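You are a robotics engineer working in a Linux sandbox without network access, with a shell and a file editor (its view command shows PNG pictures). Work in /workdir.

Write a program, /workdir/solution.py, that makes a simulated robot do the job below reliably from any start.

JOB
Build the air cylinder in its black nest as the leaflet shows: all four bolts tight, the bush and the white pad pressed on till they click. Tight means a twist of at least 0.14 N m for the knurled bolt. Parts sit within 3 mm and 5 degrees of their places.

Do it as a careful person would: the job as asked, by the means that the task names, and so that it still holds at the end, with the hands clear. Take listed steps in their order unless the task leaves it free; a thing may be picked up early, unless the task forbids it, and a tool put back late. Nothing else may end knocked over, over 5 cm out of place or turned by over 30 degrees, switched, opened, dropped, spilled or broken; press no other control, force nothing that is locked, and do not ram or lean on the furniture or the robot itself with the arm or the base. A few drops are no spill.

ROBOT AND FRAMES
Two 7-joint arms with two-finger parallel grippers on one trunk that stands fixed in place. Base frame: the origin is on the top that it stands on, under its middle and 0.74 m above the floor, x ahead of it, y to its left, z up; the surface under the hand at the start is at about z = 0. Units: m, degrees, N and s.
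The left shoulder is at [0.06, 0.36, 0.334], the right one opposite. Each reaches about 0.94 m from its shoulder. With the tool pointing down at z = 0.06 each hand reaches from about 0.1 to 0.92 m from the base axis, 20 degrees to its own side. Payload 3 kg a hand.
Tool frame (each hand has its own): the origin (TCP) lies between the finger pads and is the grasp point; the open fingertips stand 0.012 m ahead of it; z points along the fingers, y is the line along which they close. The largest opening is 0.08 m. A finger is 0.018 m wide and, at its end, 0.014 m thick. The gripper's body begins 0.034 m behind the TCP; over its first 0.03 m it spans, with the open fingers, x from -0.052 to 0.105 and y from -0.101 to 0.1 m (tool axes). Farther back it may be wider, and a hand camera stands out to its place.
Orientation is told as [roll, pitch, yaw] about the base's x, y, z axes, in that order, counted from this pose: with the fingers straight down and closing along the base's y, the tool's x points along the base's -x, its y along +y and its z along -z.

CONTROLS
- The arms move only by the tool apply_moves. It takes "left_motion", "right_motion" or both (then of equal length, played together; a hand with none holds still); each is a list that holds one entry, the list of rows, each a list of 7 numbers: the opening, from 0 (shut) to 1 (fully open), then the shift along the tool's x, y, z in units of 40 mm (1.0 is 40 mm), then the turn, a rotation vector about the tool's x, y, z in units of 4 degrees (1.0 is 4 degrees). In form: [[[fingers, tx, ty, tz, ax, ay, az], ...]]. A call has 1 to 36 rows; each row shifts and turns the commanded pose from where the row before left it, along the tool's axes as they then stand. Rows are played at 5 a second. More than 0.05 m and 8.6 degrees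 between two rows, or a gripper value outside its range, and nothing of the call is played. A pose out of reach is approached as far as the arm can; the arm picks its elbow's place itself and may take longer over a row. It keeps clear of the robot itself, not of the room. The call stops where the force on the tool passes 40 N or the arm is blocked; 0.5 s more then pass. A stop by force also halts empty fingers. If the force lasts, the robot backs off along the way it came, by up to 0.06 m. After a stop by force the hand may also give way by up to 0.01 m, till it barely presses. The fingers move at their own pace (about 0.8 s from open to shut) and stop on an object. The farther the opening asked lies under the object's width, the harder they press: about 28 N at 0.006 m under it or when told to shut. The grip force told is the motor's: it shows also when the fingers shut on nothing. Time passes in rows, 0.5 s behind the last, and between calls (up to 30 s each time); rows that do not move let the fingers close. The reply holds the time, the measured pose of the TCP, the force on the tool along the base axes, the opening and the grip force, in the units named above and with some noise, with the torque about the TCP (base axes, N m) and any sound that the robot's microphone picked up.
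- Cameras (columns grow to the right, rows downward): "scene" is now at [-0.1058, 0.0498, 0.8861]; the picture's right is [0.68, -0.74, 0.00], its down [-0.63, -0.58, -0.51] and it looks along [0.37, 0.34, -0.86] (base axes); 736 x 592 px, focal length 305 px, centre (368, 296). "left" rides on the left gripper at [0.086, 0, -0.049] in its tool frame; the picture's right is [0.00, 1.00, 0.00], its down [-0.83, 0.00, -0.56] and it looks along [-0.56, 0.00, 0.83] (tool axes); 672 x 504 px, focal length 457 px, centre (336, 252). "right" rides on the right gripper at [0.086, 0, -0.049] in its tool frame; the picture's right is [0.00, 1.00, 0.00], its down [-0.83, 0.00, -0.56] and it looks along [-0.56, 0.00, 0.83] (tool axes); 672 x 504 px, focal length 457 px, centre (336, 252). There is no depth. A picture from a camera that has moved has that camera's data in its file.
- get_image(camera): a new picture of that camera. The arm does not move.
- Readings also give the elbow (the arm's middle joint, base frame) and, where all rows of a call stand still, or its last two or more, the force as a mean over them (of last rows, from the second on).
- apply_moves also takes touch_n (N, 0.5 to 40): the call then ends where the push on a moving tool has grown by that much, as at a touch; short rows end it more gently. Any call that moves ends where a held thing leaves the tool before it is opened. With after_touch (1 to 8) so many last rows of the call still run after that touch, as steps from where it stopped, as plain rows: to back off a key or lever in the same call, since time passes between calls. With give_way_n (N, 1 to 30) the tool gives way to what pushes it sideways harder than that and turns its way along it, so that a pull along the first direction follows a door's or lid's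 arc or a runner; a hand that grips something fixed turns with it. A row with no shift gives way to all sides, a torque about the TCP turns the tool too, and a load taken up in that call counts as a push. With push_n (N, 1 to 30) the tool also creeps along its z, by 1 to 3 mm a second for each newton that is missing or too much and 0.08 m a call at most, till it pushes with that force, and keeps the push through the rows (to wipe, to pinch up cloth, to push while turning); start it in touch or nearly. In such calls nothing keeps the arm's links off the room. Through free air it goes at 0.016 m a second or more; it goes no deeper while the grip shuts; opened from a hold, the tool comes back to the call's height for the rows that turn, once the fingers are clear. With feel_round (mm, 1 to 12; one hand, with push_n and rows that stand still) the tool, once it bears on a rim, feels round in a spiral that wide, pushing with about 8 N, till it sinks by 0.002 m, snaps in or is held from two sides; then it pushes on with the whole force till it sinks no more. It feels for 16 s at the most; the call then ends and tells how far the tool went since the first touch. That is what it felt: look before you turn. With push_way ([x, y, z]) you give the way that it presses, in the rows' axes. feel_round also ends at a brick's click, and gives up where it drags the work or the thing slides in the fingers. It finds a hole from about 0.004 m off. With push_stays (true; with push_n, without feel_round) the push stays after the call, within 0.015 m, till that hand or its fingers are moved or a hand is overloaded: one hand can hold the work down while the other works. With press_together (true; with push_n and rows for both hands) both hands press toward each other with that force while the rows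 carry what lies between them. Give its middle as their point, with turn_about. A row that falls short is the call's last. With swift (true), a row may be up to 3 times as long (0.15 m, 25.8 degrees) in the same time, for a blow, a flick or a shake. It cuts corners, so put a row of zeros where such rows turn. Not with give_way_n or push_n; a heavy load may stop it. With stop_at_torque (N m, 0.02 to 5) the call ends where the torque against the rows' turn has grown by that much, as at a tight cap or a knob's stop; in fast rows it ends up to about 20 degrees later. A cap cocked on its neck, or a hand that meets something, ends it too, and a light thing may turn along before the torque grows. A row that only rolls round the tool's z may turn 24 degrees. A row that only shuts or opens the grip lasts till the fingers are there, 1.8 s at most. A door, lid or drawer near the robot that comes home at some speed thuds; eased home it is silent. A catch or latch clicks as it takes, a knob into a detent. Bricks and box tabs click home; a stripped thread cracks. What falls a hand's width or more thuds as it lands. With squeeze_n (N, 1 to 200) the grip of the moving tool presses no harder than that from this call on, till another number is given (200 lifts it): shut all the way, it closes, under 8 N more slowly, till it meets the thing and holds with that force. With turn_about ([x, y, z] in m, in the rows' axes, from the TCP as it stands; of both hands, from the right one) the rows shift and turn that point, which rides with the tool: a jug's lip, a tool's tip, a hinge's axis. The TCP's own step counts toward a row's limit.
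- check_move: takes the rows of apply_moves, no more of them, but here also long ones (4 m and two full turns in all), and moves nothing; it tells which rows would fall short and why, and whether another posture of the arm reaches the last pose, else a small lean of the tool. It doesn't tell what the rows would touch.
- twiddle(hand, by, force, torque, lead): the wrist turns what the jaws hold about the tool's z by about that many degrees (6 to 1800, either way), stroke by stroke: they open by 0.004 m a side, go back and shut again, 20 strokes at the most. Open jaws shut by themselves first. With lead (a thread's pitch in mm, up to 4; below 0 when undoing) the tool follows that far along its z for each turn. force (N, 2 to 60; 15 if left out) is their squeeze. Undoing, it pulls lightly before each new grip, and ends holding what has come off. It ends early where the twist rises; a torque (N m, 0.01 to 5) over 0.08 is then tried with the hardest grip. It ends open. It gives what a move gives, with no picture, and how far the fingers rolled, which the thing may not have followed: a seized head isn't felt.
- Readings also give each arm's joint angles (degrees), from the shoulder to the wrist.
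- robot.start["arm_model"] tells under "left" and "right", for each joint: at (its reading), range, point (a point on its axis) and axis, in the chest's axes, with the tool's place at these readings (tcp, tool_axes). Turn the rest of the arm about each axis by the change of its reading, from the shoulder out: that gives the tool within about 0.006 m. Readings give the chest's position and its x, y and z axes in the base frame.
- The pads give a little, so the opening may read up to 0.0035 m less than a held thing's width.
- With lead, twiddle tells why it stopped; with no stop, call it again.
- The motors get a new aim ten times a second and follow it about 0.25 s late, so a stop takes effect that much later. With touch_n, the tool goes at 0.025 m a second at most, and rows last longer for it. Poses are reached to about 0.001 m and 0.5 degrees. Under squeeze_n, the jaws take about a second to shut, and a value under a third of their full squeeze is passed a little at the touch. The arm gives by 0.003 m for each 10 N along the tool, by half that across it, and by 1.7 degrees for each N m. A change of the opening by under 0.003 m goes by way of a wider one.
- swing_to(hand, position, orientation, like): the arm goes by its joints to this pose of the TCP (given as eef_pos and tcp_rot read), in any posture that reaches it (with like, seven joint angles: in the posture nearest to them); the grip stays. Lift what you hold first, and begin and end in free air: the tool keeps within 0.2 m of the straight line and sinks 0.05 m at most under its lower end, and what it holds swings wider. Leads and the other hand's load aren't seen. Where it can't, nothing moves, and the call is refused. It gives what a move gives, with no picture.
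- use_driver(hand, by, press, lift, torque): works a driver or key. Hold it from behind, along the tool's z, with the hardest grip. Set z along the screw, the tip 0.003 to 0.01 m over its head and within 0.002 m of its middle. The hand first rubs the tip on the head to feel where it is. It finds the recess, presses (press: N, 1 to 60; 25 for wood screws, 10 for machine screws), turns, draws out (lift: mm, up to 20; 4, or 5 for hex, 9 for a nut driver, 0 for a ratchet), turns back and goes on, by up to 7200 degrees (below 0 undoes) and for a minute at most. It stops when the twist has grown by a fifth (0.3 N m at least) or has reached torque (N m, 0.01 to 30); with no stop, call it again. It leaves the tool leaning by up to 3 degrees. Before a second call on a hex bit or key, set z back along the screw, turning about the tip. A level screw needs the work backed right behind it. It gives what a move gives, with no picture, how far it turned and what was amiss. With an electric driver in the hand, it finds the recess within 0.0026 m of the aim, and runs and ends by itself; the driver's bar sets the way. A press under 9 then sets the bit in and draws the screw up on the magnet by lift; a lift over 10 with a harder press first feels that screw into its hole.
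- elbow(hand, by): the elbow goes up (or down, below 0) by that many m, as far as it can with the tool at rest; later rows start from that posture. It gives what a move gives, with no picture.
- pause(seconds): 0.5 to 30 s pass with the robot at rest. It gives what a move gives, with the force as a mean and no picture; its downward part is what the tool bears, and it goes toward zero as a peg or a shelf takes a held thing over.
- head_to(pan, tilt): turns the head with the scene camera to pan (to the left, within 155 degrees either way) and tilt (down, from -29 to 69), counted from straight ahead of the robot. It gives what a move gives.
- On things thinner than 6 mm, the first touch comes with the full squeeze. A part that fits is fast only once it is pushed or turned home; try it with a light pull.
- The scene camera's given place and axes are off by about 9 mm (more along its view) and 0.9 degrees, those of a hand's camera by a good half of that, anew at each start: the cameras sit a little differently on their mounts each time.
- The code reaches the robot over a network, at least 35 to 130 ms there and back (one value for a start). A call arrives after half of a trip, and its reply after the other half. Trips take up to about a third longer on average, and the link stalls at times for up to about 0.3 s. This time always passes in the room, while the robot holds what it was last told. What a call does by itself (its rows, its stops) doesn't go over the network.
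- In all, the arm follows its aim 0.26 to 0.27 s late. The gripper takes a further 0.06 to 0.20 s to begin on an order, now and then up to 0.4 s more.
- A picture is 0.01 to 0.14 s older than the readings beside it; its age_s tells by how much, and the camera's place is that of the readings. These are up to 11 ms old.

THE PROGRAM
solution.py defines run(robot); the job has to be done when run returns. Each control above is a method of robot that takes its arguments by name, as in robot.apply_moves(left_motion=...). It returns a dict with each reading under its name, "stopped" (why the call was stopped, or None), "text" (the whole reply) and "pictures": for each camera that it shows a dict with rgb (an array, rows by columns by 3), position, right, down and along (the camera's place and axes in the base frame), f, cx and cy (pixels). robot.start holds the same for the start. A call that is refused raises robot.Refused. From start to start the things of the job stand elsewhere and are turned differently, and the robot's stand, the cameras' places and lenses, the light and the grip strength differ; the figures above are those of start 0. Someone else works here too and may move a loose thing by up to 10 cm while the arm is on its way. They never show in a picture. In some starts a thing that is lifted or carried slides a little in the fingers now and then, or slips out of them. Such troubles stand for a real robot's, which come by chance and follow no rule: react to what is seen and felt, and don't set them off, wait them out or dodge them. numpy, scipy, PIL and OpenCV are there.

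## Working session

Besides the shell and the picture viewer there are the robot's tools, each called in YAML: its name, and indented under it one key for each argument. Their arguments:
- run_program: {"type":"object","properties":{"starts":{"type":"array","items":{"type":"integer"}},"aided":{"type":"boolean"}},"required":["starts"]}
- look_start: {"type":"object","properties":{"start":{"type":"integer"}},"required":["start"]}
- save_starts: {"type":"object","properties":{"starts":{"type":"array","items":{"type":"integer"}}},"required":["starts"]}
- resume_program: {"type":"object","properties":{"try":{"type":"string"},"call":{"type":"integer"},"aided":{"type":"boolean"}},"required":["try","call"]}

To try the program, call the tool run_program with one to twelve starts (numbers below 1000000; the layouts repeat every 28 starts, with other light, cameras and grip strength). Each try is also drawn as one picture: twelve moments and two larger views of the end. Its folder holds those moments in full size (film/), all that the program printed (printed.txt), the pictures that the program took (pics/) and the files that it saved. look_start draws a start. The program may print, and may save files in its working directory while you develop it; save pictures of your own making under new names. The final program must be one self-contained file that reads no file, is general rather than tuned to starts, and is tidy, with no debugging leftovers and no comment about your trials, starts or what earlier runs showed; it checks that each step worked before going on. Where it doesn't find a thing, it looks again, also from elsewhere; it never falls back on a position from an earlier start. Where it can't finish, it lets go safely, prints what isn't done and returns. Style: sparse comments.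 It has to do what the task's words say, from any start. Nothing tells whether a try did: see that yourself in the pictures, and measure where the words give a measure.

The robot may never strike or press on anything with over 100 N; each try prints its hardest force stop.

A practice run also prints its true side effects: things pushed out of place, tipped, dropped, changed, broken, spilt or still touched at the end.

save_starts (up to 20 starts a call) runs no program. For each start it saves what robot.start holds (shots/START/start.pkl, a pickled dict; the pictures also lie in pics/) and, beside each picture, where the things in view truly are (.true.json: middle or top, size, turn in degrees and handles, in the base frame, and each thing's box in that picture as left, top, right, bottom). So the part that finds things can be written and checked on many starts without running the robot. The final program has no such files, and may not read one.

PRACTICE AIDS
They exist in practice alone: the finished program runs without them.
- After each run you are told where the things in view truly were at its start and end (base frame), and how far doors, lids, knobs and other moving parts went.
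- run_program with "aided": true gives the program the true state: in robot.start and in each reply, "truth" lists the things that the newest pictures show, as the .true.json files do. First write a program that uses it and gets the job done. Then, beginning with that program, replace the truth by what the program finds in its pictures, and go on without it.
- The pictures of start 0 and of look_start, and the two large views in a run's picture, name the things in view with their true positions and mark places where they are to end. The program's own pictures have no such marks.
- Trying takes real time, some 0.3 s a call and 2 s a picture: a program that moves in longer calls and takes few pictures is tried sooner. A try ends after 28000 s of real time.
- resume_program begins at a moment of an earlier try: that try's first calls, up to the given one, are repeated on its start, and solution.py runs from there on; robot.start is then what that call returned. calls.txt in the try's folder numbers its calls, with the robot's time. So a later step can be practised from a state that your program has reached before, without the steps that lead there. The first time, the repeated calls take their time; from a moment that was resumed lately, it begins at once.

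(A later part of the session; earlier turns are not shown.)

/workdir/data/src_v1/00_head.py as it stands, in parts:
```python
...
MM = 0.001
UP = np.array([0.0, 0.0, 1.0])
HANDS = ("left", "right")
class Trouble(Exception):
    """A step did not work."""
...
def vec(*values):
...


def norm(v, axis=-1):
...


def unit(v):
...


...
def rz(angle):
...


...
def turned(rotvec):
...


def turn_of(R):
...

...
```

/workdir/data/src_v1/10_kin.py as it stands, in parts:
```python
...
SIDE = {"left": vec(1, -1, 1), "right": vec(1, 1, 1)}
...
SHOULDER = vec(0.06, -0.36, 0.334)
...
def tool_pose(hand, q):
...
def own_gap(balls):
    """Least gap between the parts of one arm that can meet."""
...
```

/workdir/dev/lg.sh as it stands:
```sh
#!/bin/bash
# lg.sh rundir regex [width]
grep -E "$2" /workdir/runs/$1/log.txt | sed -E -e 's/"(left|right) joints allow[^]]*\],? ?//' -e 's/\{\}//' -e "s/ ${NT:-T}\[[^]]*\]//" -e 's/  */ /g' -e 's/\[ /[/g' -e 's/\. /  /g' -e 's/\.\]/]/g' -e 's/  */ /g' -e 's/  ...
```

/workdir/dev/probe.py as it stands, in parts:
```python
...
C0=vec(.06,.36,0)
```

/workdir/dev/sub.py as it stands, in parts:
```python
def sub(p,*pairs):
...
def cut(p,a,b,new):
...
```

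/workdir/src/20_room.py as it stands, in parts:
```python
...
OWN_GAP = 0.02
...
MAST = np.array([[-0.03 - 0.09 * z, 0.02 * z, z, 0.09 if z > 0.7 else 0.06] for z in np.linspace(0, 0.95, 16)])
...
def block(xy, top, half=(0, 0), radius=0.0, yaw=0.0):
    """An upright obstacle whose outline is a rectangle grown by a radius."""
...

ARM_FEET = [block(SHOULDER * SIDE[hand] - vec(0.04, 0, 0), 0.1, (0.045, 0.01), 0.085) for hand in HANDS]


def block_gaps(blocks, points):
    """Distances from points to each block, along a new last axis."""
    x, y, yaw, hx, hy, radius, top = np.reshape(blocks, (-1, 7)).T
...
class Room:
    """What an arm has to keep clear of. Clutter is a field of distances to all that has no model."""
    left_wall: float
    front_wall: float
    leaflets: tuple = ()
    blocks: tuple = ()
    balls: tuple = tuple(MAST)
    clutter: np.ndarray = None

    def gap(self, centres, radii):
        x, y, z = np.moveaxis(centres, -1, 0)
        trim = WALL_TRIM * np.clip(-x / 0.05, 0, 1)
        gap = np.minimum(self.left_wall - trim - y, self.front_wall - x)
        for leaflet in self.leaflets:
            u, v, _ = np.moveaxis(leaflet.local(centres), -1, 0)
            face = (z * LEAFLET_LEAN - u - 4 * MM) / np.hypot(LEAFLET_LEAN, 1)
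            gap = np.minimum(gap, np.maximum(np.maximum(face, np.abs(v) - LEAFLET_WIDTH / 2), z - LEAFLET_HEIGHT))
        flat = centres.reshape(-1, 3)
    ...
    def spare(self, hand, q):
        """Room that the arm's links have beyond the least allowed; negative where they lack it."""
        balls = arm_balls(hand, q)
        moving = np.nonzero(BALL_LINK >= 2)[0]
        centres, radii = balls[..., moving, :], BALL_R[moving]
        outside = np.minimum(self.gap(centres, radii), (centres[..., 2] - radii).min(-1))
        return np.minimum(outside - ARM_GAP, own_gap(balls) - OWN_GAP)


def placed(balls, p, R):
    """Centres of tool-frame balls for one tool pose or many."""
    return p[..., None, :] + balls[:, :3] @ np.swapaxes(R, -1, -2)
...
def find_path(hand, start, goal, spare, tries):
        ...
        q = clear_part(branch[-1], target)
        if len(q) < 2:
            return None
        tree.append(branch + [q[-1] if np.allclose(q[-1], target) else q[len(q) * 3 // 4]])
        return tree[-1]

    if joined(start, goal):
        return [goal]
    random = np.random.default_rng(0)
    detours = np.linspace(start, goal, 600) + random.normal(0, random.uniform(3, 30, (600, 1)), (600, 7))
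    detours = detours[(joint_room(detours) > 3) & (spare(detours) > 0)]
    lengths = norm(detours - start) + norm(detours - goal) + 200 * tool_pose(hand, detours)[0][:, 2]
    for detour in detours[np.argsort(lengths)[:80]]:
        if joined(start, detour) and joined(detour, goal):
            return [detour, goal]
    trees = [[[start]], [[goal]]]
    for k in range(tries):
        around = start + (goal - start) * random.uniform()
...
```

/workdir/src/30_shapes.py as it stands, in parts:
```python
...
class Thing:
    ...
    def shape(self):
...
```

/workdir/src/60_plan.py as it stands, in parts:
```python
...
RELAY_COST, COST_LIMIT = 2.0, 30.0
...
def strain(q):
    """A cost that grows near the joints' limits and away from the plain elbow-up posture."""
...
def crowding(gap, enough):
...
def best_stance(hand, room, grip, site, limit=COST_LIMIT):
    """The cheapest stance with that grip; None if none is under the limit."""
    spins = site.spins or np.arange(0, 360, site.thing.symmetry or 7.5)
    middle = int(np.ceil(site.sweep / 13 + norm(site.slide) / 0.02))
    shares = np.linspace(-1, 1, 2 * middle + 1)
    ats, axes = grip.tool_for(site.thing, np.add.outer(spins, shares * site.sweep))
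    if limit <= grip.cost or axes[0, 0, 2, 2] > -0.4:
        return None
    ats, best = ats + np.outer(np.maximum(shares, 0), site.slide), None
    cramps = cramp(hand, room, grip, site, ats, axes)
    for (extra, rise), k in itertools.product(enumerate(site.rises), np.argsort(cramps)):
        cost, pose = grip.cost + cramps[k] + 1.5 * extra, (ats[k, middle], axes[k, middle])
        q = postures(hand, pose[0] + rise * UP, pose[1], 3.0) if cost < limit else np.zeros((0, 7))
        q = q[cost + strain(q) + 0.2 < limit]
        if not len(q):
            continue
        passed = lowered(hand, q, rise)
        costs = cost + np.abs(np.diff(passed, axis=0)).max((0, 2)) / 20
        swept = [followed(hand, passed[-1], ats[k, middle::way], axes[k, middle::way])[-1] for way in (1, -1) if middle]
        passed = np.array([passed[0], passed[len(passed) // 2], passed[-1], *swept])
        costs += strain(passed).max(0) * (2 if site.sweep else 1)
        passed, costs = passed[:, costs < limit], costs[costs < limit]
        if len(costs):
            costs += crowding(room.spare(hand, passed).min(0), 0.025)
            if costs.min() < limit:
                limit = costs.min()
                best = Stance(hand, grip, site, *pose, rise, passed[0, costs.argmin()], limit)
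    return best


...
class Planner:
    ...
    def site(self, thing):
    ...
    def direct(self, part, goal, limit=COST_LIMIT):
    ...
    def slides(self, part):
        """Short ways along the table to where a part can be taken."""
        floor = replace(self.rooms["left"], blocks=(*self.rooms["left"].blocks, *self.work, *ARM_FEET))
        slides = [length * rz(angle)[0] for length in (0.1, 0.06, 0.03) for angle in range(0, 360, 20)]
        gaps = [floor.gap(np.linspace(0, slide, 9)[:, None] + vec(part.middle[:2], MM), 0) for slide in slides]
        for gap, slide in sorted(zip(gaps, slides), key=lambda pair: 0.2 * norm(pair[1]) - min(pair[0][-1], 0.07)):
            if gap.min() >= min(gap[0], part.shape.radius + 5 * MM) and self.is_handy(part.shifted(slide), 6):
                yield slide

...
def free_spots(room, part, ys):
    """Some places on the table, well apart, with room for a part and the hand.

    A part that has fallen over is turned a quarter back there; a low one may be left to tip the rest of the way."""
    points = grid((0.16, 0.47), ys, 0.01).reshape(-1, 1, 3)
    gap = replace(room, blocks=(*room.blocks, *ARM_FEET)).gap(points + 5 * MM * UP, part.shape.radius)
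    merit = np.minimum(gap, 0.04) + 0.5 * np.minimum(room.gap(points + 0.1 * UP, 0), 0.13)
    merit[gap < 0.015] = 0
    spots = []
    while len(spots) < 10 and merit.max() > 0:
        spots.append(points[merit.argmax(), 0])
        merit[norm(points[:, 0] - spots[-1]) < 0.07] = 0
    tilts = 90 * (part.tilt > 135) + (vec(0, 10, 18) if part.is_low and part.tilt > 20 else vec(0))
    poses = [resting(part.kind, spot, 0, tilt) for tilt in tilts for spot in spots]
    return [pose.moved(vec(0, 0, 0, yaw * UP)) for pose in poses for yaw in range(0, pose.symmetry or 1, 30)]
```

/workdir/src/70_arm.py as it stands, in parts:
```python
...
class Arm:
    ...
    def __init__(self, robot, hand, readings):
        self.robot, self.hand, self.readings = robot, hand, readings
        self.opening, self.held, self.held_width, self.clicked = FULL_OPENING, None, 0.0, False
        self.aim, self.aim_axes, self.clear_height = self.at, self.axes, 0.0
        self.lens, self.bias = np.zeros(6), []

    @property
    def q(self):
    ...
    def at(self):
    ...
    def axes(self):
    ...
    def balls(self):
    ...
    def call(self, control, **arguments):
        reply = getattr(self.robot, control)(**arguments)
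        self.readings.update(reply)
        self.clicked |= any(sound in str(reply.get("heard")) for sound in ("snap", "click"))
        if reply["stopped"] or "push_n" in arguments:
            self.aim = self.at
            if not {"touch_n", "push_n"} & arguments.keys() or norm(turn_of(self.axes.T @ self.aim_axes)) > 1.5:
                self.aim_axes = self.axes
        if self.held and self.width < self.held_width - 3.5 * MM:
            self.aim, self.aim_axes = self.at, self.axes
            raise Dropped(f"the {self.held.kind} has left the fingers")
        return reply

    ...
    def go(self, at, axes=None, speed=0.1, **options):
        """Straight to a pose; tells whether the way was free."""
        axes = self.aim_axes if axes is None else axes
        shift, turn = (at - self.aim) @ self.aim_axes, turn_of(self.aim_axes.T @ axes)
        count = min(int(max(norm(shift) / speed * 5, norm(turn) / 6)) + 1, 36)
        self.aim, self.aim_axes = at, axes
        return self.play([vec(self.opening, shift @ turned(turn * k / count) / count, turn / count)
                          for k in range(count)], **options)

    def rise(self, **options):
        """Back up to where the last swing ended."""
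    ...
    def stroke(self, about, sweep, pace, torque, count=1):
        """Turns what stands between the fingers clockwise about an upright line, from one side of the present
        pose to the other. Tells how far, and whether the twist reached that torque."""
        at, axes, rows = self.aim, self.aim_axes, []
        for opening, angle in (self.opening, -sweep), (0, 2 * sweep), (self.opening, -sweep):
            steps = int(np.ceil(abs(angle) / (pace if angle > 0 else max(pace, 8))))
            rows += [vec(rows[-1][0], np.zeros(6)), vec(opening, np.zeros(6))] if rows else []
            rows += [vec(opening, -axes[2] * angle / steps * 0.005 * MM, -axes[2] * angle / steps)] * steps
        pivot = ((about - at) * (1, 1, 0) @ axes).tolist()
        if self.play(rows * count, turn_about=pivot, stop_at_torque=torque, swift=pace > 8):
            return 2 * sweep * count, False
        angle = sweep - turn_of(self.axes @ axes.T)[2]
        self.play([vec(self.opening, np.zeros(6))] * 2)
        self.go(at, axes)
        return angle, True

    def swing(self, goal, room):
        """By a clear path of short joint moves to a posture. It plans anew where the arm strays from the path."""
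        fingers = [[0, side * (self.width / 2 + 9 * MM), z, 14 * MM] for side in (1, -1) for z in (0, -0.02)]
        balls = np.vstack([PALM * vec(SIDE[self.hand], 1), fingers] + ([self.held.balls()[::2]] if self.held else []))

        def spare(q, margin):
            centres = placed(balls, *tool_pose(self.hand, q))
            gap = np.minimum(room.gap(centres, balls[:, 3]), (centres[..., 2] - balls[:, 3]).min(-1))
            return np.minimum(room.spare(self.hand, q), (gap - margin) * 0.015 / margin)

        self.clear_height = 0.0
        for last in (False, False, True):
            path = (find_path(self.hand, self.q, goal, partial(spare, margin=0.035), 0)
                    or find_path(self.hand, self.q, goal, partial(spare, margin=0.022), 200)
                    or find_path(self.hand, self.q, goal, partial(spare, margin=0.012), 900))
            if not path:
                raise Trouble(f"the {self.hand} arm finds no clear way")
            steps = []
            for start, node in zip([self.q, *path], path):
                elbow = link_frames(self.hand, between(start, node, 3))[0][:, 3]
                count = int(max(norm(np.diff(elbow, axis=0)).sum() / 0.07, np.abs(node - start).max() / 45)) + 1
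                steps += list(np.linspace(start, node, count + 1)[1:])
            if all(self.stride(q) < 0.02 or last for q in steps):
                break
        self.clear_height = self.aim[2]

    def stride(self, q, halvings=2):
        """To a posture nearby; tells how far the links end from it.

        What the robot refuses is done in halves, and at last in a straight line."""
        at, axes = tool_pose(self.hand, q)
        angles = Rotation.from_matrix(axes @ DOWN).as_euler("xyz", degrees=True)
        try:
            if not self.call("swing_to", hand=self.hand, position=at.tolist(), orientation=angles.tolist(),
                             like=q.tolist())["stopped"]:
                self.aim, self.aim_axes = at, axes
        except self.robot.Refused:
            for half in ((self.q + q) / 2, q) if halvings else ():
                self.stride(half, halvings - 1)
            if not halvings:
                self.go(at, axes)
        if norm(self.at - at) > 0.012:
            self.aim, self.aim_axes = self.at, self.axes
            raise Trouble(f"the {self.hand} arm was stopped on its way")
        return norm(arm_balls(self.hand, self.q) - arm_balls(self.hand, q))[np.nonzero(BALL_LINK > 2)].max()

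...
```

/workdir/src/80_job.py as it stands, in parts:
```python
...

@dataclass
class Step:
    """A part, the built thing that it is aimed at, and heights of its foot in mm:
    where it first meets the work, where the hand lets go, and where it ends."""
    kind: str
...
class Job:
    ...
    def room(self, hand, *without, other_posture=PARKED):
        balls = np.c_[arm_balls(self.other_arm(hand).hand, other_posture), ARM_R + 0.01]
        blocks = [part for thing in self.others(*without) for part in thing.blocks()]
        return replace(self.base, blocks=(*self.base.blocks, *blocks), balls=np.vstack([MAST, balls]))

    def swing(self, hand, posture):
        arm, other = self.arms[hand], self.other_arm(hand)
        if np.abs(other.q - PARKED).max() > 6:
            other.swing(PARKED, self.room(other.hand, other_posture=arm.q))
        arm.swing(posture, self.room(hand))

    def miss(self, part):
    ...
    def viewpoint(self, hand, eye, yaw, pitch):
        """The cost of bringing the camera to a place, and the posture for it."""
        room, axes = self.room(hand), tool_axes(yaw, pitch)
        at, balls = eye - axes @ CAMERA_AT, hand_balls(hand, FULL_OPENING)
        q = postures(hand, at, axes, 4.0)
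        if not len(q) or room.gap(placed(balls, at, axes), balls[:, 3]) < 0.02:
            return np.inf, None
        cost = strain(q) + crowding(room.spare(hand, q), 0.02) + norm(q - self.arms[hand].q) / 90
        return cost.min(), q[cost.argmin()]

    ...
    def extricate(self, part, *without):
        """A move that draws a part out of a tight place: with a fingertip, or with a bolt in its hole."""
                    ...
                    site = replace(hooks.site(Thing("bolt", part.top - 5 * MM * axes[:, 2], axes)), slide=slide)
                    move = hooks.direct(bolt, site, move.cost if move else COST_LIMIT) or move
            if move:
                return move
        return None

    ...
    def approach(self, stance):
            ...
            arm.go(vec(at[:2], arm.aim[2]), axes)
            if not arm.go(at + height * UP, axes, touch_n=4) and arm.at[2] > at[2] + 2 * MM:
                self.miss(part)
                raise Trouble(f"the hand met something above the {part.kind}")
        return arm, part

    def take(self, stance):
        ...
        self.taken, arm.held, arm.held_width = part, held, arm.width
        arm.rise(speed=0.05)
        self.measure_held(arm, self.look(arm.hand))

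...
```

```bash
cd /workdir; cp -r src /tmp/src_024; cat > /tmp/a.py <<'E'
exec(open('/workdir/dev/sub.py').read())
cut('src/70_arm.py','        at, axes, rows = self.aim, self.aim_axes, []','    def swing(','''        at, axes, wide = self.aim, self.aim_axes, self.opening
        play = partial(self.play, turn_about=((about - at) * (1, 1, 0) @ axes).tolist(), swift=pace > 8)

        def rows(opening, angle=0):
            steps = int(np.ceil(abs(angle) / (pace if angle > 0 else max(pace, 8)))) or 1
            return [vec(opening, -axes[2] * angle / steps * 0.005 * MM, -axes[2] * angle / steps)] * steps

        def regrip(angle):
            return rows(wide) + rows(wide, -angle) + rows(wide) + rows(0)

        play(regrip(sweep)[1:])
        if play(rows(0, 2 * sweep) + (regrip(2 * sweep) + rows(0, 2 * sweep)) * (count - 1), stop_at_torque=torque):
            play(rows(wide) + rows(wide, -sweep))
            return 2 * sweep * count, False
        angle = sweep - turn_of(self.axes @ axes.T)[2]
        self.play(rows(wide) * 2)
        self.go(at, axes)
        return angle, True

''')
sub('src/70_arm.py',
'''        self.lens, self.bias = np.zeros(6), []
''','''        self.lens, self.bias = np.zeros(6), []
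        self.goal, self.shunned = self.q, []
''',
'''        return self.play([vec(self.opening, shift @ turned(turn * k / count) / count, turn / count)
                          for k in range(count)], **options)
''','''        free = self.play([vec(self.opening, shift @ turned(turn * k / count) / count, turn / count)
                          for k in range(count)], **options)
        if free and norm(self.at - self.aim) > (4 * MM if "touch_n" in options else 0.012):
            self.fall_short()
        return free

    def fall_short(self):
        self.aim, self.aim_axes = self.at, self.axes
        self.shunned.append(self.goal)
        raise Trouble(f"the {self.hand} arm cannot get where it should")
''',
'''            centres = placed(balls, *tool_pose(self.hand, q))
            gap = np.minimum(room.gap(centres, balls[:, 3]), (centres[..., 2] - balls[:, 3]).min(-1))
''','''            at, axes = tool_pose(self.hand, q)
            centres = placed(balls, at, axes)
            gap = np.minimum(room.gap(centres, balls[:, 3]), (centres[..., 2] - balls[:, 3]).min(-1))
            if self.held:
                gap = np.minimum(gap, foot_gap(at + axes @ self.held.middle) - self.held.size)
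''',
'''                raise Trouble(f"the {self.hand} arm finds no clear way")
''','''                self.fall_short()
''',
'''        self.clear_height = 0.0
        for last''','''        self.goal, self.clear_height = goal, 0.0
        for last''',
'''            self.aim, self.aim_axes = self.at, self.axes
            raise Trouble(f"the {self.hand} arm was stopped on its way")
''','''            self.fall_short()
''')
sub('src/20_room.py',
'''for hand in HANDS]

''','''for hand in HANDS]
# The robot keeps its fingers, and a ball around what they hold, out of these.
FOOT_ZONES = [block(vec(0.066, -0.354, 0) * SIDE[hand], 0.155, radius=0.0955) for hand in HANDS]

''',
'''@dataclass
class Room:
    """What an arm has to keep clear of. Clutter is a field of distances to all that has no model."""
''','''def foot_gap(points):
    return block_gaps(FOOT_ZONES, points).min(-1)


@dataclass
class Room:
    """What an arm has to keep clear of. Clutter is a field of distances to all that has no model.
    Shunned postures are those that it has failed to reach or to work from."""
''',
'''    clutter: np.ndarray = None
''','''    clutter: np.ndarray = None
    shunned: tuple = ()
''',
'''own_gap(balls) - OWN_GAP)
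''','''own_gap(balls) - OWN_GAP)

    def dislike(self, q):
        return 8 * (np.abs(q[:, None] - np.reshape(self.shunned, (-1, 7))).max(-1) < 20).sum(-1)
''',
"    random = np.random.default_rng(0)\n","    random = np.random.default_rng()\n")
sub('src/60_plan.py',
"costs = cost + np.abs(np.diff(passed, axis=0)).max((0, 2)) / 20","costs = cost + room.dislike(q) + np.abs(np.diff(passed, axis=0)).max((0, 2)) / 20",
"(*self.rooms[\"left\"].blocks, *self.work, *ARM_FEET)","(*self.rooms[\"left\"].blocks, *self.work)",
"    gap = replace(room, blocks=(*room.blocks, *ARM_FEET)).gap(points + 5 * MM * UP, part.shape.radius)\n",
"    gap = np.minimum(room.gap(points + 5 * MM * UP, part.shape.radius), foot_gap(points[:, 0]) - part.size)\n")
sub('src/80_job.py',
'''        return replace(self.base, blocks=(*self.base.blocks, *blocks), balls=np.vstack([MAST, balls]))
''','''        caution = min(sum(len(arm.shunned) for arm in self.arms.values()), 2) * 1.5 * MM
        blocks += [zone + block((0, 0), caution, radius=caution) for zone in FOOT_ZONES]
        return replace(self.base, blocks=(*self.base.blocks, *blocks), balls=np.vstack([MAST, balls]),
                       shunned=self.arms[hand].shunned)
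''',
"cost = strain(q) + crowding(room.spare(hand, q), 0.02) + norm","cost = strain(q) + room.dislike(q) + crowding(room.spare(hand, q), 0.02) + norm",
'''                    move = hooks.direct(bolt, site, move.cost if move else COST_LIMIT) or move
''','''                    if foot_gap(site.thing.middle) > bolt.size + 5 * MM:
                        move = hooks.direct(bolt, site, move.cost if move else COST_LIMIT) or move
''',
'''        arm.rise(speed=0.05)
''','''        if (lack := part.size + 8 * MM - foot_gap(part.middle)) > 0:
            outward = unit((part.middle - SHOULDER * (1, -np.sign(part.at[1]), 1)) * (1, 1, 0))
            arm.go(arm.aim + lack * outward + 3 * MM * UP, touch_n=6)
        arm.rise(speed=0.05)
''',
'''            if not arm.go(at + height * UP, axes, touch_n=4) and arm.at[2] > at[2] + 2 * MM:
                self.miss(part)
                raise Trouble(f"the hand met something above the {part.kind}")
''','''            free = arm.go(at + height * UP, axes, touch_n=4)
            if arm.at[2] > at[2] + 1.1 * height + 2 * MM:
                if not free:
                    self.miss(part)
                arm.fall_short()
''')
E
python /tmp/a.py; (timeout 560 python dev/dry.py 4 8 10 11 12 24 > /tmp/d1.txt 2>&1 &  timeout 560 python dev/dry.py 13 14 16 17 19 3 7 > /tmp/d2.txt 2>&1; wait); cat /tmp/d1.txt /tmp/d2.txt
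```

```text
4 l-18:4/6 r-6:2/1 r:0/0 l24:1/1 l30:2/1 r:0/1 r-12:1/2 l-24A:10/1 r-6:1/1 r:0/1 r:0/0 r-6:1/1 r:0/0 r-12:1/1 swings 157 cpu 61 8
8 r24:3/2 HOOK-cushion ring[ 50.  -86.6   0. ]l1/2 [cush r-24:5/2] r:0/0 r:0/0 l12:1/1 l-18:3/1 r:0/1 r30:2/2 r6:1/1 r:0/0 r:0/0 r:0/0 r:0/0 r:0/0 r12:1/1 swings 124 cpu 126 6
10 r:1/2 NONE-cushion ring r-18:1/1 r:0/0 l36:3/1 r18:1/1 r12:1/2 r:1/0 r:0/0 r:0/0 r:0/0 r:0/0 r:1/0 r:0/0 swings 103 cpu 25 97
11 l18:4/2 NONE-cushion ring l42:7/2 l30:1/1 l18:1/2 r:0/1 l30:2/2 r:0/0 r-6:1/1 r:0/1 r:0/0 r-6:1/1 r-24:4/1 r:0/0 swings 131 cpu 43 86
13 r24:2/1 r-6:2/0 l24:1/1 r-18:1/1 NONE-magnet ring l48:3/2 r12:1/2 r6:1/1 r:0/0 r:0/0 r:0/0 r:0/0 r:0/0 r:1/0 swings 121 cpu 24 109
14 [pist l:0/0] l30A:6/3 rA:6/0 r:0/0 r:1/0 NONE-magnet ring r12:1/1 r-12:1/3 r:1/0 r:0/0 r:0/0 r:0/0 r:0/0 r:0/0 r12:1/1 swings 93 cpu 43 107
16 l12:2/2 l:5/4 r-30:3/1 r:0/0 NONE-magnet ring r-12:1/1 r30:2/2 r:0/0 r:0/0 r:0/0 r:0/0 r:0/0 l30:3/1 r:0/0 swings 125 cpu 37 134
17 [rear l36:3/2] r12:1/3 [cush l36:5/2] r:0/0 r:0/0 r:1/0 r6:1/1 r-30:3/1 r30:2/2 r:0/0 r:0/0 r:0/0 r:0/0 r:0/0 r:0/0 r:1/0 swings 156 cpu 48 8
```

```bash
cd /workdir; cat dev/e11.py; cat > /tmp/a.py <<'E'
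exec(open('/workdir/dev/probe.py').read())
import collections
G=collections.defaultdict(list)
for d in D:
    p=d['p']-C0; a=np.degrees(np.arctan2(p[1],p[0])); R=rz(-a)@d['R']
    lean=np.degrees(np.arcsin(-R[0,2])); tang=np.degrees(np.arcsin(R[1,2])); xa=np.degrees(np.arctan2(R[1,0],R[0,0]))
    G[(d['h'][0],round(d['w']*1000),round(lean/5)*5,round(xa/30)*30%360,round(p[2]*200)*5)].append(f"{a:.0f}:{norm(p[:2])*1000:.0f}{'' if 'body' in d['why'] else '*'}")
for k in sorted(G): print(k,*G[k])
E
python /tmp/a.py
```

```text
def _survey3(s):
    n = 25; o = pickle.load(open(f'/workdir/data/det{n}.pkl', 'rb')); T = [standing(k, at, yaw, at[2]) for k, at, yaw in o['known']]
    nest = [t for t in T if t.kind == 'nest'][0]; leaf = min([t for t in T if t.kind == 'leaflet'], key=lambda t: abs(t.at[1] - nest.at[1]))
    s.base = Room(o['w'] - .003, leaf.at[0] + LEAFLET_DEPTH, (leaf,), clutter=clutter_field(pickle.load(open(f'/workdir/data/H{n}.pkl', 'rb'))))
    s.fixtures = [t for t in T if t.kind != 'leaflet']
    for arm in s.arms.values(): arm.go(arm.at + vec(-0.3 * max(arm.at[0] - 0.4, 0), 0, 0.1))
    OUT = []; rng = np.random.default_rng(0); t0 = time.time()
    def check(arm, poses, opening):
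        rows = []; p, R = arm.aim, arm.aim_axes
        for at, axes in poses: rows.append(vec(opening / .08, (at - p) @ R / .04, turn_of(R.T @ axes) / 4).tolist()); p, R = at, axes
        try: r = arm.robot.r.check_move(**{arm.hand + '_motion': [rows]})
        except arm.robot.Refused as e: r = {'text': 'REFUSED ' + str(e)}
        r.pop('pictures', None); r.pop('truth', None); OUT.append((arm.hand, arm.q, arm.width, opening, poses, r)); pickle.dump((s.arms['left'].robot.start['arm_model'], OUT), open('probe.pkl', 'wb')); return r
    arm = s.arms['right']
    for q in ([55, 29, 27, 127, -58, 15, 55], [63, 54, 15, 74, 71, 47, 64]):
        for w in (.07, .017):
            try:
                arm.grip(w); s.swing('right', vec(q)); LOG(check(arm, [(arm.aim - k * 2 * MM * UP, arm.aim_axes) for k in range(1, 37)], w)['text'])
            except Trouble as e: LOG(e)
    for hand, home in (('right', vec(.3, .25, .25)), ('left', vec(.33, .36, .25))):
        arm = s.arms[hand]
        for w in (.08, .03):
            q = postures(hand, home, tool_axes(0 if hand == 'left' else 40)); c = strain(q) + crowding(s.room(hand).spare(hand, q), .02)
            s.swing(hand, q[c.argmin()]); arm.grip(w); k = 0; t0 = time.time()
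            while k < 60 and time.time() - t0 < 70:
                a = rng.uniform(-100, 70) if hand == 'right' else rng.uniform(-80, 80); z = rng.choice([.015, .015, .03, .06, .1, .15]); d = rz(a)[:, 0]
                flip = rng.random() < .6; axes = tool_axes(a + 180 * flip + rng.normal(0, 20), rng.uniform(15, 60) * (-1 if flip else 1))
                poses = [(vec(.06, .36, z) + r * d, axes) for r in np.linspace(.25, .08, 35)]
                tv = turn_of(axes @ arm.aim_axes.T); Q = followed(hand, arm.q[None], [*np.linspace(arm.aim, poses[0][0], 12), *[p for p, _ in poses[:27:3]]], [*[turned(tv * f) @ arm.aim_axes for f in np.linspace(0, 1, 12)], *[axes] * 9])[:, 0]
                if joint_room(Q).min() < 1: continue
                check(arm, poses, w); k += 1
    raise SystemExit
Job.survey = _survey3
('l', 30, 35, 150, 15) 35:128 35:122 -24:155
('l', 30, 35, 150, 60) 15:130
('l', 30, 35, 180, 15) -34:150
('l', 30, 35, 210, 15) -31:144
('l', 30, 40, 180, 15) -49:147
('l', 30, 40, 210, 15) 14:121
('l', 30, 40, 210, 60) -47:132
('l', 30, 40, 330, 30) 33:121
('l', 30, 45, 0, 60) 1:119*
('l', 30, 45, 30, 100) -27:130
('l', 30, 45, 30, 150) -12:124
('l', 30, 45, 150, 15) -5:131 -29:124 33:119
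('l', 30, 45, 150, 30) -28:125
('l', 30, 45, 150, 60) 53:120
('l', 30, 45, 150, 100) 57:123
('l', 30, 45, 150, 150) -57:125
('l', 30, 45, 180, 30) 52:127
('l', 30, 45, 180, 150) -23:120
('l', 30, 45, 210, 15) -42:138 -52:135 -29:133
('l', 30, 45, 210, 150) -43:127
('l', 30, 50, 0, 15) 12:103
('l', 30, 50, 0, 60) 8:118
('l', 30, 50, 180, 15) -23:130 8:122 -10:125 40:123 -9:131 57:119
('l', 30, 50, 180, 60) -8:120 55:110
('l', 30, 50, 180, 150) -26:119
('l', 30, 50, 210, 15) -31:127
('l', 30, 55, 0, 15) -4:95
('l', 30, 55, 0, 100) 10:115
('l', 30, 55, 150, 150) 26:120
('l', 30, 55, 180, 15) 44:113 -69:121 -39:118 62:109
('l', 30, 55, 180, 30) 23:115
('l', 30, 55, 180, 60) 71:112
('l', 30, 55, 180, 100) 52:116 55:108
('l', 30, 55, 180, 150) -23:116 -2:119 58:109 33:115
('l', 30, 55, 210, 30) -19:121 -40:124
('l', 30, 60, 0, 60) -7:119
('l', 30, 60, 180, 60) 57:110
('l', 80, 40, 150, 15) 45:132 -5:139 -8:143 6:134 -15:132
('l', 80, 40, 150, 30) -27:140 69:136
('l', 80, 40, 180, 15) 22:145 -42:143 -36:151
('l', 80, 40, 210, 15) -26:125
('l', 80, 45, 0, 150) 16:119*
('l', 80, 45, 150, 15) -17:123
('l', 80, 45, 150, 100) 75:122
('l', 80, 45, 150, 150) -61:125
('l', 80, 45, 180, 15) 15:134 8:138
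('l', 80, 45, 180, 60) -18:117
('l', 80, 45, 180, 100) 68:100
('l', 80, 45, 210, 15) -60:132 -37:134
('l', 80, 45, 210, 60) 54:121
('l', 80, 45, 210, 150) 53:116
('l', 80, 50, 30, 150) -15:128
('l', 80, 50, 150, 15) -26:127
('l', 80, 50, 150, 60) -51:134
('l', 80, 50, 180, 15) -52:131
('l', 80, 50, 180, 30) -7:128 -50:129 42:117
('l', 80, 50, 180, 60) 36:105
('l', 80, 50, 180, 150) 40:107 -49:121 -65:115 -34:123
('l', 80, 50, 210, 100) -42:130
('l', 80, 50, 210, 150) -42:127
('l', 80, 55, 150, 150) -15:127
('l', 80, 55, 180, 15) -41:124 59:104 43:109 -19:112 -11:121
('l', 80, 55, 180, 30) 62:110 -14:114
('l', 80, 55, 180, 60) -28:121 -7:110 8:113
('l', 80, 55, 180, 100) -37:112
('l', 80, 55, 180, 150) -67:122 44:106 36:103
('l', 80, 60, 0, 100) 15:111 7:112
('l', 80, 60, 180, 15) -65:114 -10:110 51:104
('l', 80, 60, 180, 60) 30:108
('l', 80, 60, 180, 150) -33:112
('r', 30, 15, 30, 15) -98:269
('r', 30, 15, 30, 30) -29:144
('r', 30, 15, 120, 15) -16:159
('r', 30, 15, 300, 100) -79:147
('r', 30, 15, 330, 15) -9:145 -19:142
('r', 30, 20, 0, 30) -55:140
('r', 30, 20, 0, 60) -4:139
('r', 30, 20, 0, 150) -69:119*
('r', 30, 20, 150, 15) -58:177
('r', 30, 20, 180, 15) -57:183
('r', 30, 20, 180, 30) -43:180
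('r', 30, 20, 180, 100) -35:144*
('r', 30, 20, 330, 30) -36:138
('r', 30, 25, 0, 60) -74:134 -29:132
('r', 30, 25, 0, 150) -89:119*
('r', 30, 25, 30, 15) -38:135
('r', 30, 25, 180, 150) -23:120
('r', 30, 25, 210, 15) -62:172
('r', 30, 25, 210, 60) -98:279
('r', 30, 30, 0, 15) -22:128 -32:128
('r', 30, 30, 0, 60) -14:130
('r', 30, 30, 0, 100) -87:118
('r', 30, 30, 150, 100) -3:129
('r', 30, 30, 180, 30) -52:162
('r', 30, 30, 180, 60) -7:126*
('r', 30, 30, 210, 15) -42:162
('r', 30, 35, 0, 15) -12:120
('r', 30, 35, 0, 30) -58:118 -68:118 -59:123
('r', 30, 35, 30, 60) -75:133
('r', 30, 35, 180, 30) -25:158
('r', 30, 35, 180, 150) -69:125
('r', 30, 35, 330, 60) -33:130
('r', 30, 35, 330, 100) -36:130
('r', 30, 40, 0, 15) -10:115
('r', 30, 40, 0, 100) -34:123
('r', 30, 40, 30, 150) -20:131
('r', 30, 40, 150, 15) -54:141
('r', 30, 40, 180, 15) -68:145 -3:150
('r', 30, 40, 330, 100) -2:131
('r', 30, 45, 0, 15) -46:108
('r', 30, 45, 0, 30) -38:118
('r', 30, 45, 0, 100) -62:119
('r', 30, 45, 30, 100) -19:126
('r', 30, 45, 150, 15) -51:120
('r', 30, 45, 180, 15) -22:134
('r', 30, 50, 0, 150) -36:119
('r', 30, 50, 180, 100) -79:122
('r', 30, 50, 210, 100) -86:128
('r', 30, 55, 180, 100) -48:120
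('r', 30, 55, 330, 60) -37:126
('r', 30, 60, 0, 150) -4:119
('r', 30, 60, 180, 15) -18:111
('r', 80, 15, 0, 100) -8:122*
('r', 80, 15, 0, 150) -1:115
('r', 80, 15, 150, 15) -10:156
('r', 80, 15, 330, 15) -91:305
('r', 80, 20, 0, 100) -2:120 -4:110
('r', 80, 20, 30, 100) -6:128*
('r', 80, 20, 60, 60) -45:150
('r', 80, 20, 180, 60) -2:178
('r', 80, 20, 210, 100) -61:145
('r', 80, 20, 330, 15) -27:141
('r', 80, 20, 330, 30) -1:140
('r', 80, 20, 330, 100) -10:130*
('r', 80, 20, 330, 150) -27:127*
('r', 80, 25, 0, 60) -43:135
('r', 80, 25, 150, 15) -6:166
('r', 80, 25, 180, 30) -17:170
('r', 80, 25, 330, 15) -34:132
('r', 80, 25, 330, 100) -0:128
('r', 80, 30, 30, 150) -45:124
('r', 80, 30, 150, 15) -89:280
('r', 80, 30, 180, 100) -77:128* -89:189*
('r', 80, 30, 210, 30) -30:162 -89:275
('r', 80, 35, 0, 15) -31:123
('r', 80, 35, 30, 15) -84:267
('r', 80, 35, 210, 15) -44:151 -40:146
('r', 80, 35, 210, 100) -17:133
('r', 80, 35, 330, 15) -50:120
('r', 80, 35, 330, 150) -3:127
('r', 80, 40, 0, 30) -25:113
('r', 80, 40, 30, 30) -49:127
('r', 80, 40, 180, 100) -33:112
('r', 80, 40, 330, 30) -23:122
('r', 80, 45, 0, 15) -62:108
('r', 80, 45, 0, 100) -19:120
('r', 80, 45, 30, 30) -84:265
('r', 80, 45, 180, 30) -74:133
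('r', 80, 50, 180, 30) -15:132
('r', 80, 50, 210, 100) -85:123 -93:275
('r', 80, 55, 0, 15) -38:96
('r', 80, 55, 0, 30) -55:120
('r', 80, 55, 30, 30) -55:123
('r', 80, 55, 180, 150) -18:116
```

```bash
cd /workdir; grep -v -E "^ +[0-9]+ [0-9]+s|err" runs/025_start137/log.txt | cut -c1-420 | head; grep -n -E "^>> (take|put|set)|TROUBLE" runs/024_start149/log.txt | tail -22 | cut -c1-170
```

```text
every row is in reach
every row is in reach
12 swing_to REFUSED it found no way there; nothing moved [ 46.  24.  15. 121. -44.  13.  60.]
13 swing_to REFUSED it found no way there; nothing moved [ 50.  26.  21. 124. -51.  14.  58.]
14 swing_to REFUSED it found no way there; nothing moved [ 52.  28.  25. 125. -55.  15.  56.]
the right arm was stopped on its way
every row is in reach
END real 343.877236366272
253:>> take stance barrel right rise 70 [198.7 296.1  61.3] [  0.  -12.  127.5] q[ 31.  48.  51. 104. -39.  42. -29.] cost 1.4 held [ 5.3  0.  25.8]
273:>> put barrel stance barrel right rise 41 [332.2 265.4  87.3] [   0.   -12.  -150.3] q[  65.   42.   -0.   85.    8.   63. -149.] cost 0.7 held [ 5.3  0.  25.8]
308:>> take stance piston right rise 70 [427.7 216.8 100. ] [ 0.   0.  52.5] q[59. 34. -2. 95.  2. 52.  4.] cost 0.2 held [ 0.  0. 44.]
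351:>> take stance piston right rise 70 [204.9 348.5 102.1] [  0. -30. 180.] q[  53.   51.   28.   72.    8.   70. -110.] cost 1.4 held [23.1  0.  40. ]
380:>> put piston stance piston right rise 99 [329.7 264.7 134.1] [   0.   -30.  -150.3] q[  62.   50.   -0.   56.   16.  100. -149.] cost 1.2 held [23.1  0.  40. ]
426:>> take stance magnet ring right rise 70 [461.3 292.4  13.7] [0. 0. 0.] q[ 68.  59. -15.  65.  15.  58.  52.] cost 1.8 held [0.  0.  9.1]
450:>> put magnet ring stance magnet ring right rise 69 [325.1 261.8 123.7] [ 0.   0.  59.7] q[67. 30. -0. 96.  0. 53.  7.] cost 0.4 held [0.  0.  9.1]
481:>> take stance spring left rise 70 [248.9 530.5  35.6] [ -0.   48.  -52.5] q[  3.  -4. -22. 169. -61.  56. -17.] cost 3.5 held [-10.3   0.   13.3]
522:>> take stance spring left rise 70 [242.6 456.8  36.9] [ 0.  42.   7.5] q[-18.  -3.  -3. 163. -10.  61.  -5.] cost 1.7 held [-9.3  0.  14.4]
542:>> put spring stance spring left rise 95 [331.1 261.5 119.9] [ -0.   42.  -30.3] q[ 21.  -7.   3. 145.  -5.  84.  -5.] cost 1.6 held [-9.3  0.  14.4]
570:>> take stance front head right rise 70 [ 86.8 220.   23.7] [  0.  -18.   77.4] q[ 55.  29.  27. 127. -58.  15.  55.] cost 2.7 held [ 2.2  0.  12.7]
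593:!! TROUBLE in take the fingers did not get the front head
624:>> take stance front head right rise 70 [ 86.9 219.7  23.7] [  0.  -18.   77.4] q[ 55.  29.  27. 127. -58.  15.  55.] cost 2.7 held [ 2.2  0.  12.7]
647:!! TROUBLE in take the fingers did not get the front head
678:>> take stance front head right rise 70 [ 86.9 219.8  23.7] [  0.  -18.   77.5] q[ 55.  29.  27. 127. -58.  15.  55.] cost 2.7 held [ 2.2  0.  12.7]
701:!! TROUBLE in take the fingers did not get the front head
732:>> take stance front head right rise 70 [ 87.  219.8  23.7] [ -0.  -18.   77.4] q[ 55.  29.  27. 127. -58.  15.  55.] cost 2.7 held [ 2.2  0.  12.7]
755:!! TROUBLE in take the fingers did not get the front head
786:>> take stance front head right rise 70 [ 87.  219.8  23.7] [  0.  -18.   77.4] q[ 55.  29.  27. 127. -58.  15.  55.] cost 2.7 held [ 2.2  0.  12.7]
809:!! TROUBLE in take the fingers did not get the front head
840:>> take stance front head right rise 70 [ 87.  219.9  23.7] [  0.  -18.   77.5] q[ 55.  29.  27. 127. -58.  15.  55.] cost 2.7 held [ 2.2  0.  12.7]
863:!! TROUBLE in take the fingers did not get the front head
```

```bash
cd /workdir; Q=1 dev/lg.sh 024_start149 "^ +47[0-6] " 200; Q=1 dev/lg.sh 025_start137 "^ +([5-9]|1[0-9]) " 150; Q=1 dev/st.sh 024_start153 6 7 "fit" 190 | head -16
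```

```text
 470 674s swing r dq 1 -> [393 86.6 208.6] [-23.2 -14.7 44.3] F[-0.8 -0.5 0.9] w79.8 q[42 10 16 128 -44 43 50] 
 471 675s swing r dq 1 -> [235.7 120.9 80.3] [-15 -9.5 57.2] F[-0.1 0.2 -0.7] w79.8 q[50 22 20 134 -54 30 61] 
 472 676s swing r dq 0 -> [86.7 220.1 93.7] [0 -17.9 77.2] F[-0.6 0.9 -0.7] w79.8 q[55 29 27 127 -58 15 55] 
 475 679s apply r o70 d[-3.3 -1.1 1.1] -> [88.7 222.8 92.8] [0.1 -17.9 77.2] F[-0.5 0.6 -0.5] w70.1 q[55 30 27 126 -58 15 54] 
 476 680s apply r touch_n: 4.0 o70 d[14.2 0 43.7] -> [88.8 222.7 92.8] [0.1 -17.9 77.2] F[-0.2 -0.2 -0.4] w70.1 q[55 30 27 126 -58 15 54] 
 5 8s swing l dq 1 -> [265.5 359.7 745.6] [0.2 -19.8 -0.1] F[-0.4 -0.2 0.4] w80.1 q[1 -50 0 100 0 110 0] 
 6 10s swing r dq 1 -> [421.4 163.8 244.8] [-11.8 -13.4 35] F[0 -0.2 -1.1] w69.9 q[42 18 17 111 -29 48 44] 
 7 11s swing r dq 1 -> [110.9 207.8 109.9] [-5.4 -17.1 81.5] F[0.4 0.2 0.6] w69.9 q[52 25 29 129 -58 19 50] 
 8 12s swing r dq 1 -> [89.6 219.6 95.8] [-0.2 -18.4 77.1] F[0.3 -0.8 -0.2] w69.9 q[55 29 27 127 -59 15 56] 
 9 14s apply r o17 d[0 0 0] -> [89.8 219.7 95.9] [0.2 -18.1 77.1] F[0.4 0.1 0.1] w17.1 q[54 29 28 127 -58 15 55] 
 10 15s swing r dq 1 -> [89.8 219.7 96] [0.2 -18.1 77.1] F[-0.5 0.2 -0.9] w17.1 q[54 29 28 127 -58 15 55] 
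 11 17s apply r o70 d[0 0 0] -> [89.8 219.7 95.9] [0.2 -18.1 77.1] F[0.8 -0.1 0.1] w70.4 q[54 29 28 127 -58 15 55] 
 15 19s apply r o70 d[-31.6 -58.6 -6.4] -> [128.8 227.2 104.4] [0.8 -19.2 71.3] F[1.2 0.1 -0.4] w70.4 q[52 29 27 126 -56 15 56] 
 16 20s apply r o17 d[0 0 0] -> [128.6 227.2 104.4] [0.7 -19.2 71.3] F[0.4 0.7 0.4] w16.9 q[52 29 26 126 -57 15 56] 
 17 22s swing r dq 1 -> [242.9 196.9 136] [11.3 -21.1 44.7] F[-1 0.8 -0.1] w16.9 q[46 22 20 132 -42 5 58] 
 18 23s swing r dq 5 -> [362.5 140.3 178.2] [22.9 -22.6 16] F[-1.1 0 -0.6] w16.9 q[38 16 15 137 -35 -5 66] 
 19 24s swing r dq 1 -> [387.3 208.2 163.2] [24.3 -9 -2.6] F[0.1 0.1 0.4] w16.9 q[47 25 13 122 -4 8 61] 
==== step 6 front head after call 422 real 1657 cpu 459
>> take stance front head right rise 70 [284.5 82.2 23.3] [0 12 43.4] q[65 20 -3 130 7 42 13] cost 0.9 held [-1.3 0 12.3]
 442 apply r o70 d[-0.8 0.9 -0.2] -> [284.5 82.4 92.9] [0.2 11.9 43.3] F[-0.5 -0.8 -0.1] w70.0 q[66 20 -4 130 8 42 13] 
 err [0 -1 -0.4] [0.2 0.1 -0.3]
 443 apply r touch_n: 4.0 o70 d[-9.6 0 45] -> [284.4 83 47.6] [0.2 11.9 43.3] F[0.5 0.1 0.5] w70.0 q[65 26 -3 129 9 37 12] 
 err [-0.1 -0.4 0.3] [0.2 0.1 -0.3]
 446 apply r o70 d[0 -0.1 0] -> [284.5 82.9 47.7] [0.2 11.9 43.3] F[0.1 0.2 -0.4] w70.0 q[65 26 -3 129 9 36 12] 
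 err [-0.1 -0.4 0.4] [0.2 0.1 -0.3]
 447 apply r touch_n: 4.0 o70 d[-5 0 23.5] -> [284.1 83.4 23.3] [0.2 11.9 43.3] F[0.4 0.5 0.3] w70.0 q[65 30 -2 128 9 34 11] 
 err [-0.5 0.1 0] [0.2 0.1 -0.3]
 448 apply r o0 -> [284 83.6 23.5] [-0.1 11.9 43.7] F[0 -0.7 1.1] w58.1 q[65 30 -2 128 9 34 12] 
 449 apply r o0 d[14.6 0 -68.5] -> [285.5 83.5 93.8] [-0.2 12 43.6] F[-0.3 -0.2 -1.5] w58.1 q[65 20 -3 129 7 42 13] 
 err [0.9 0.2 0.5] [-0.1 -0.1 0.1] foot [284.8 82.7 70.5]
>> put front head stance front head right rise 89 [330.5 265.6 113.3] [0 12 89.9] q[67 38 1 81 -5 73 -20] cost 2.5 held [-1.3 0 12.3]
 457 apply r o0 d[-0.7 -0.1 -0.2] -> [330.4 266.1 201.8] [0.2 12.1 90.2] F[0.8 0.2 -1.5] w58.1 q[67 38 2 81 -6 73 -20] 
 err [-0.2 -0.2 -0.5] [0 0 0.1] foot [330.4 264.6 178.7]
```

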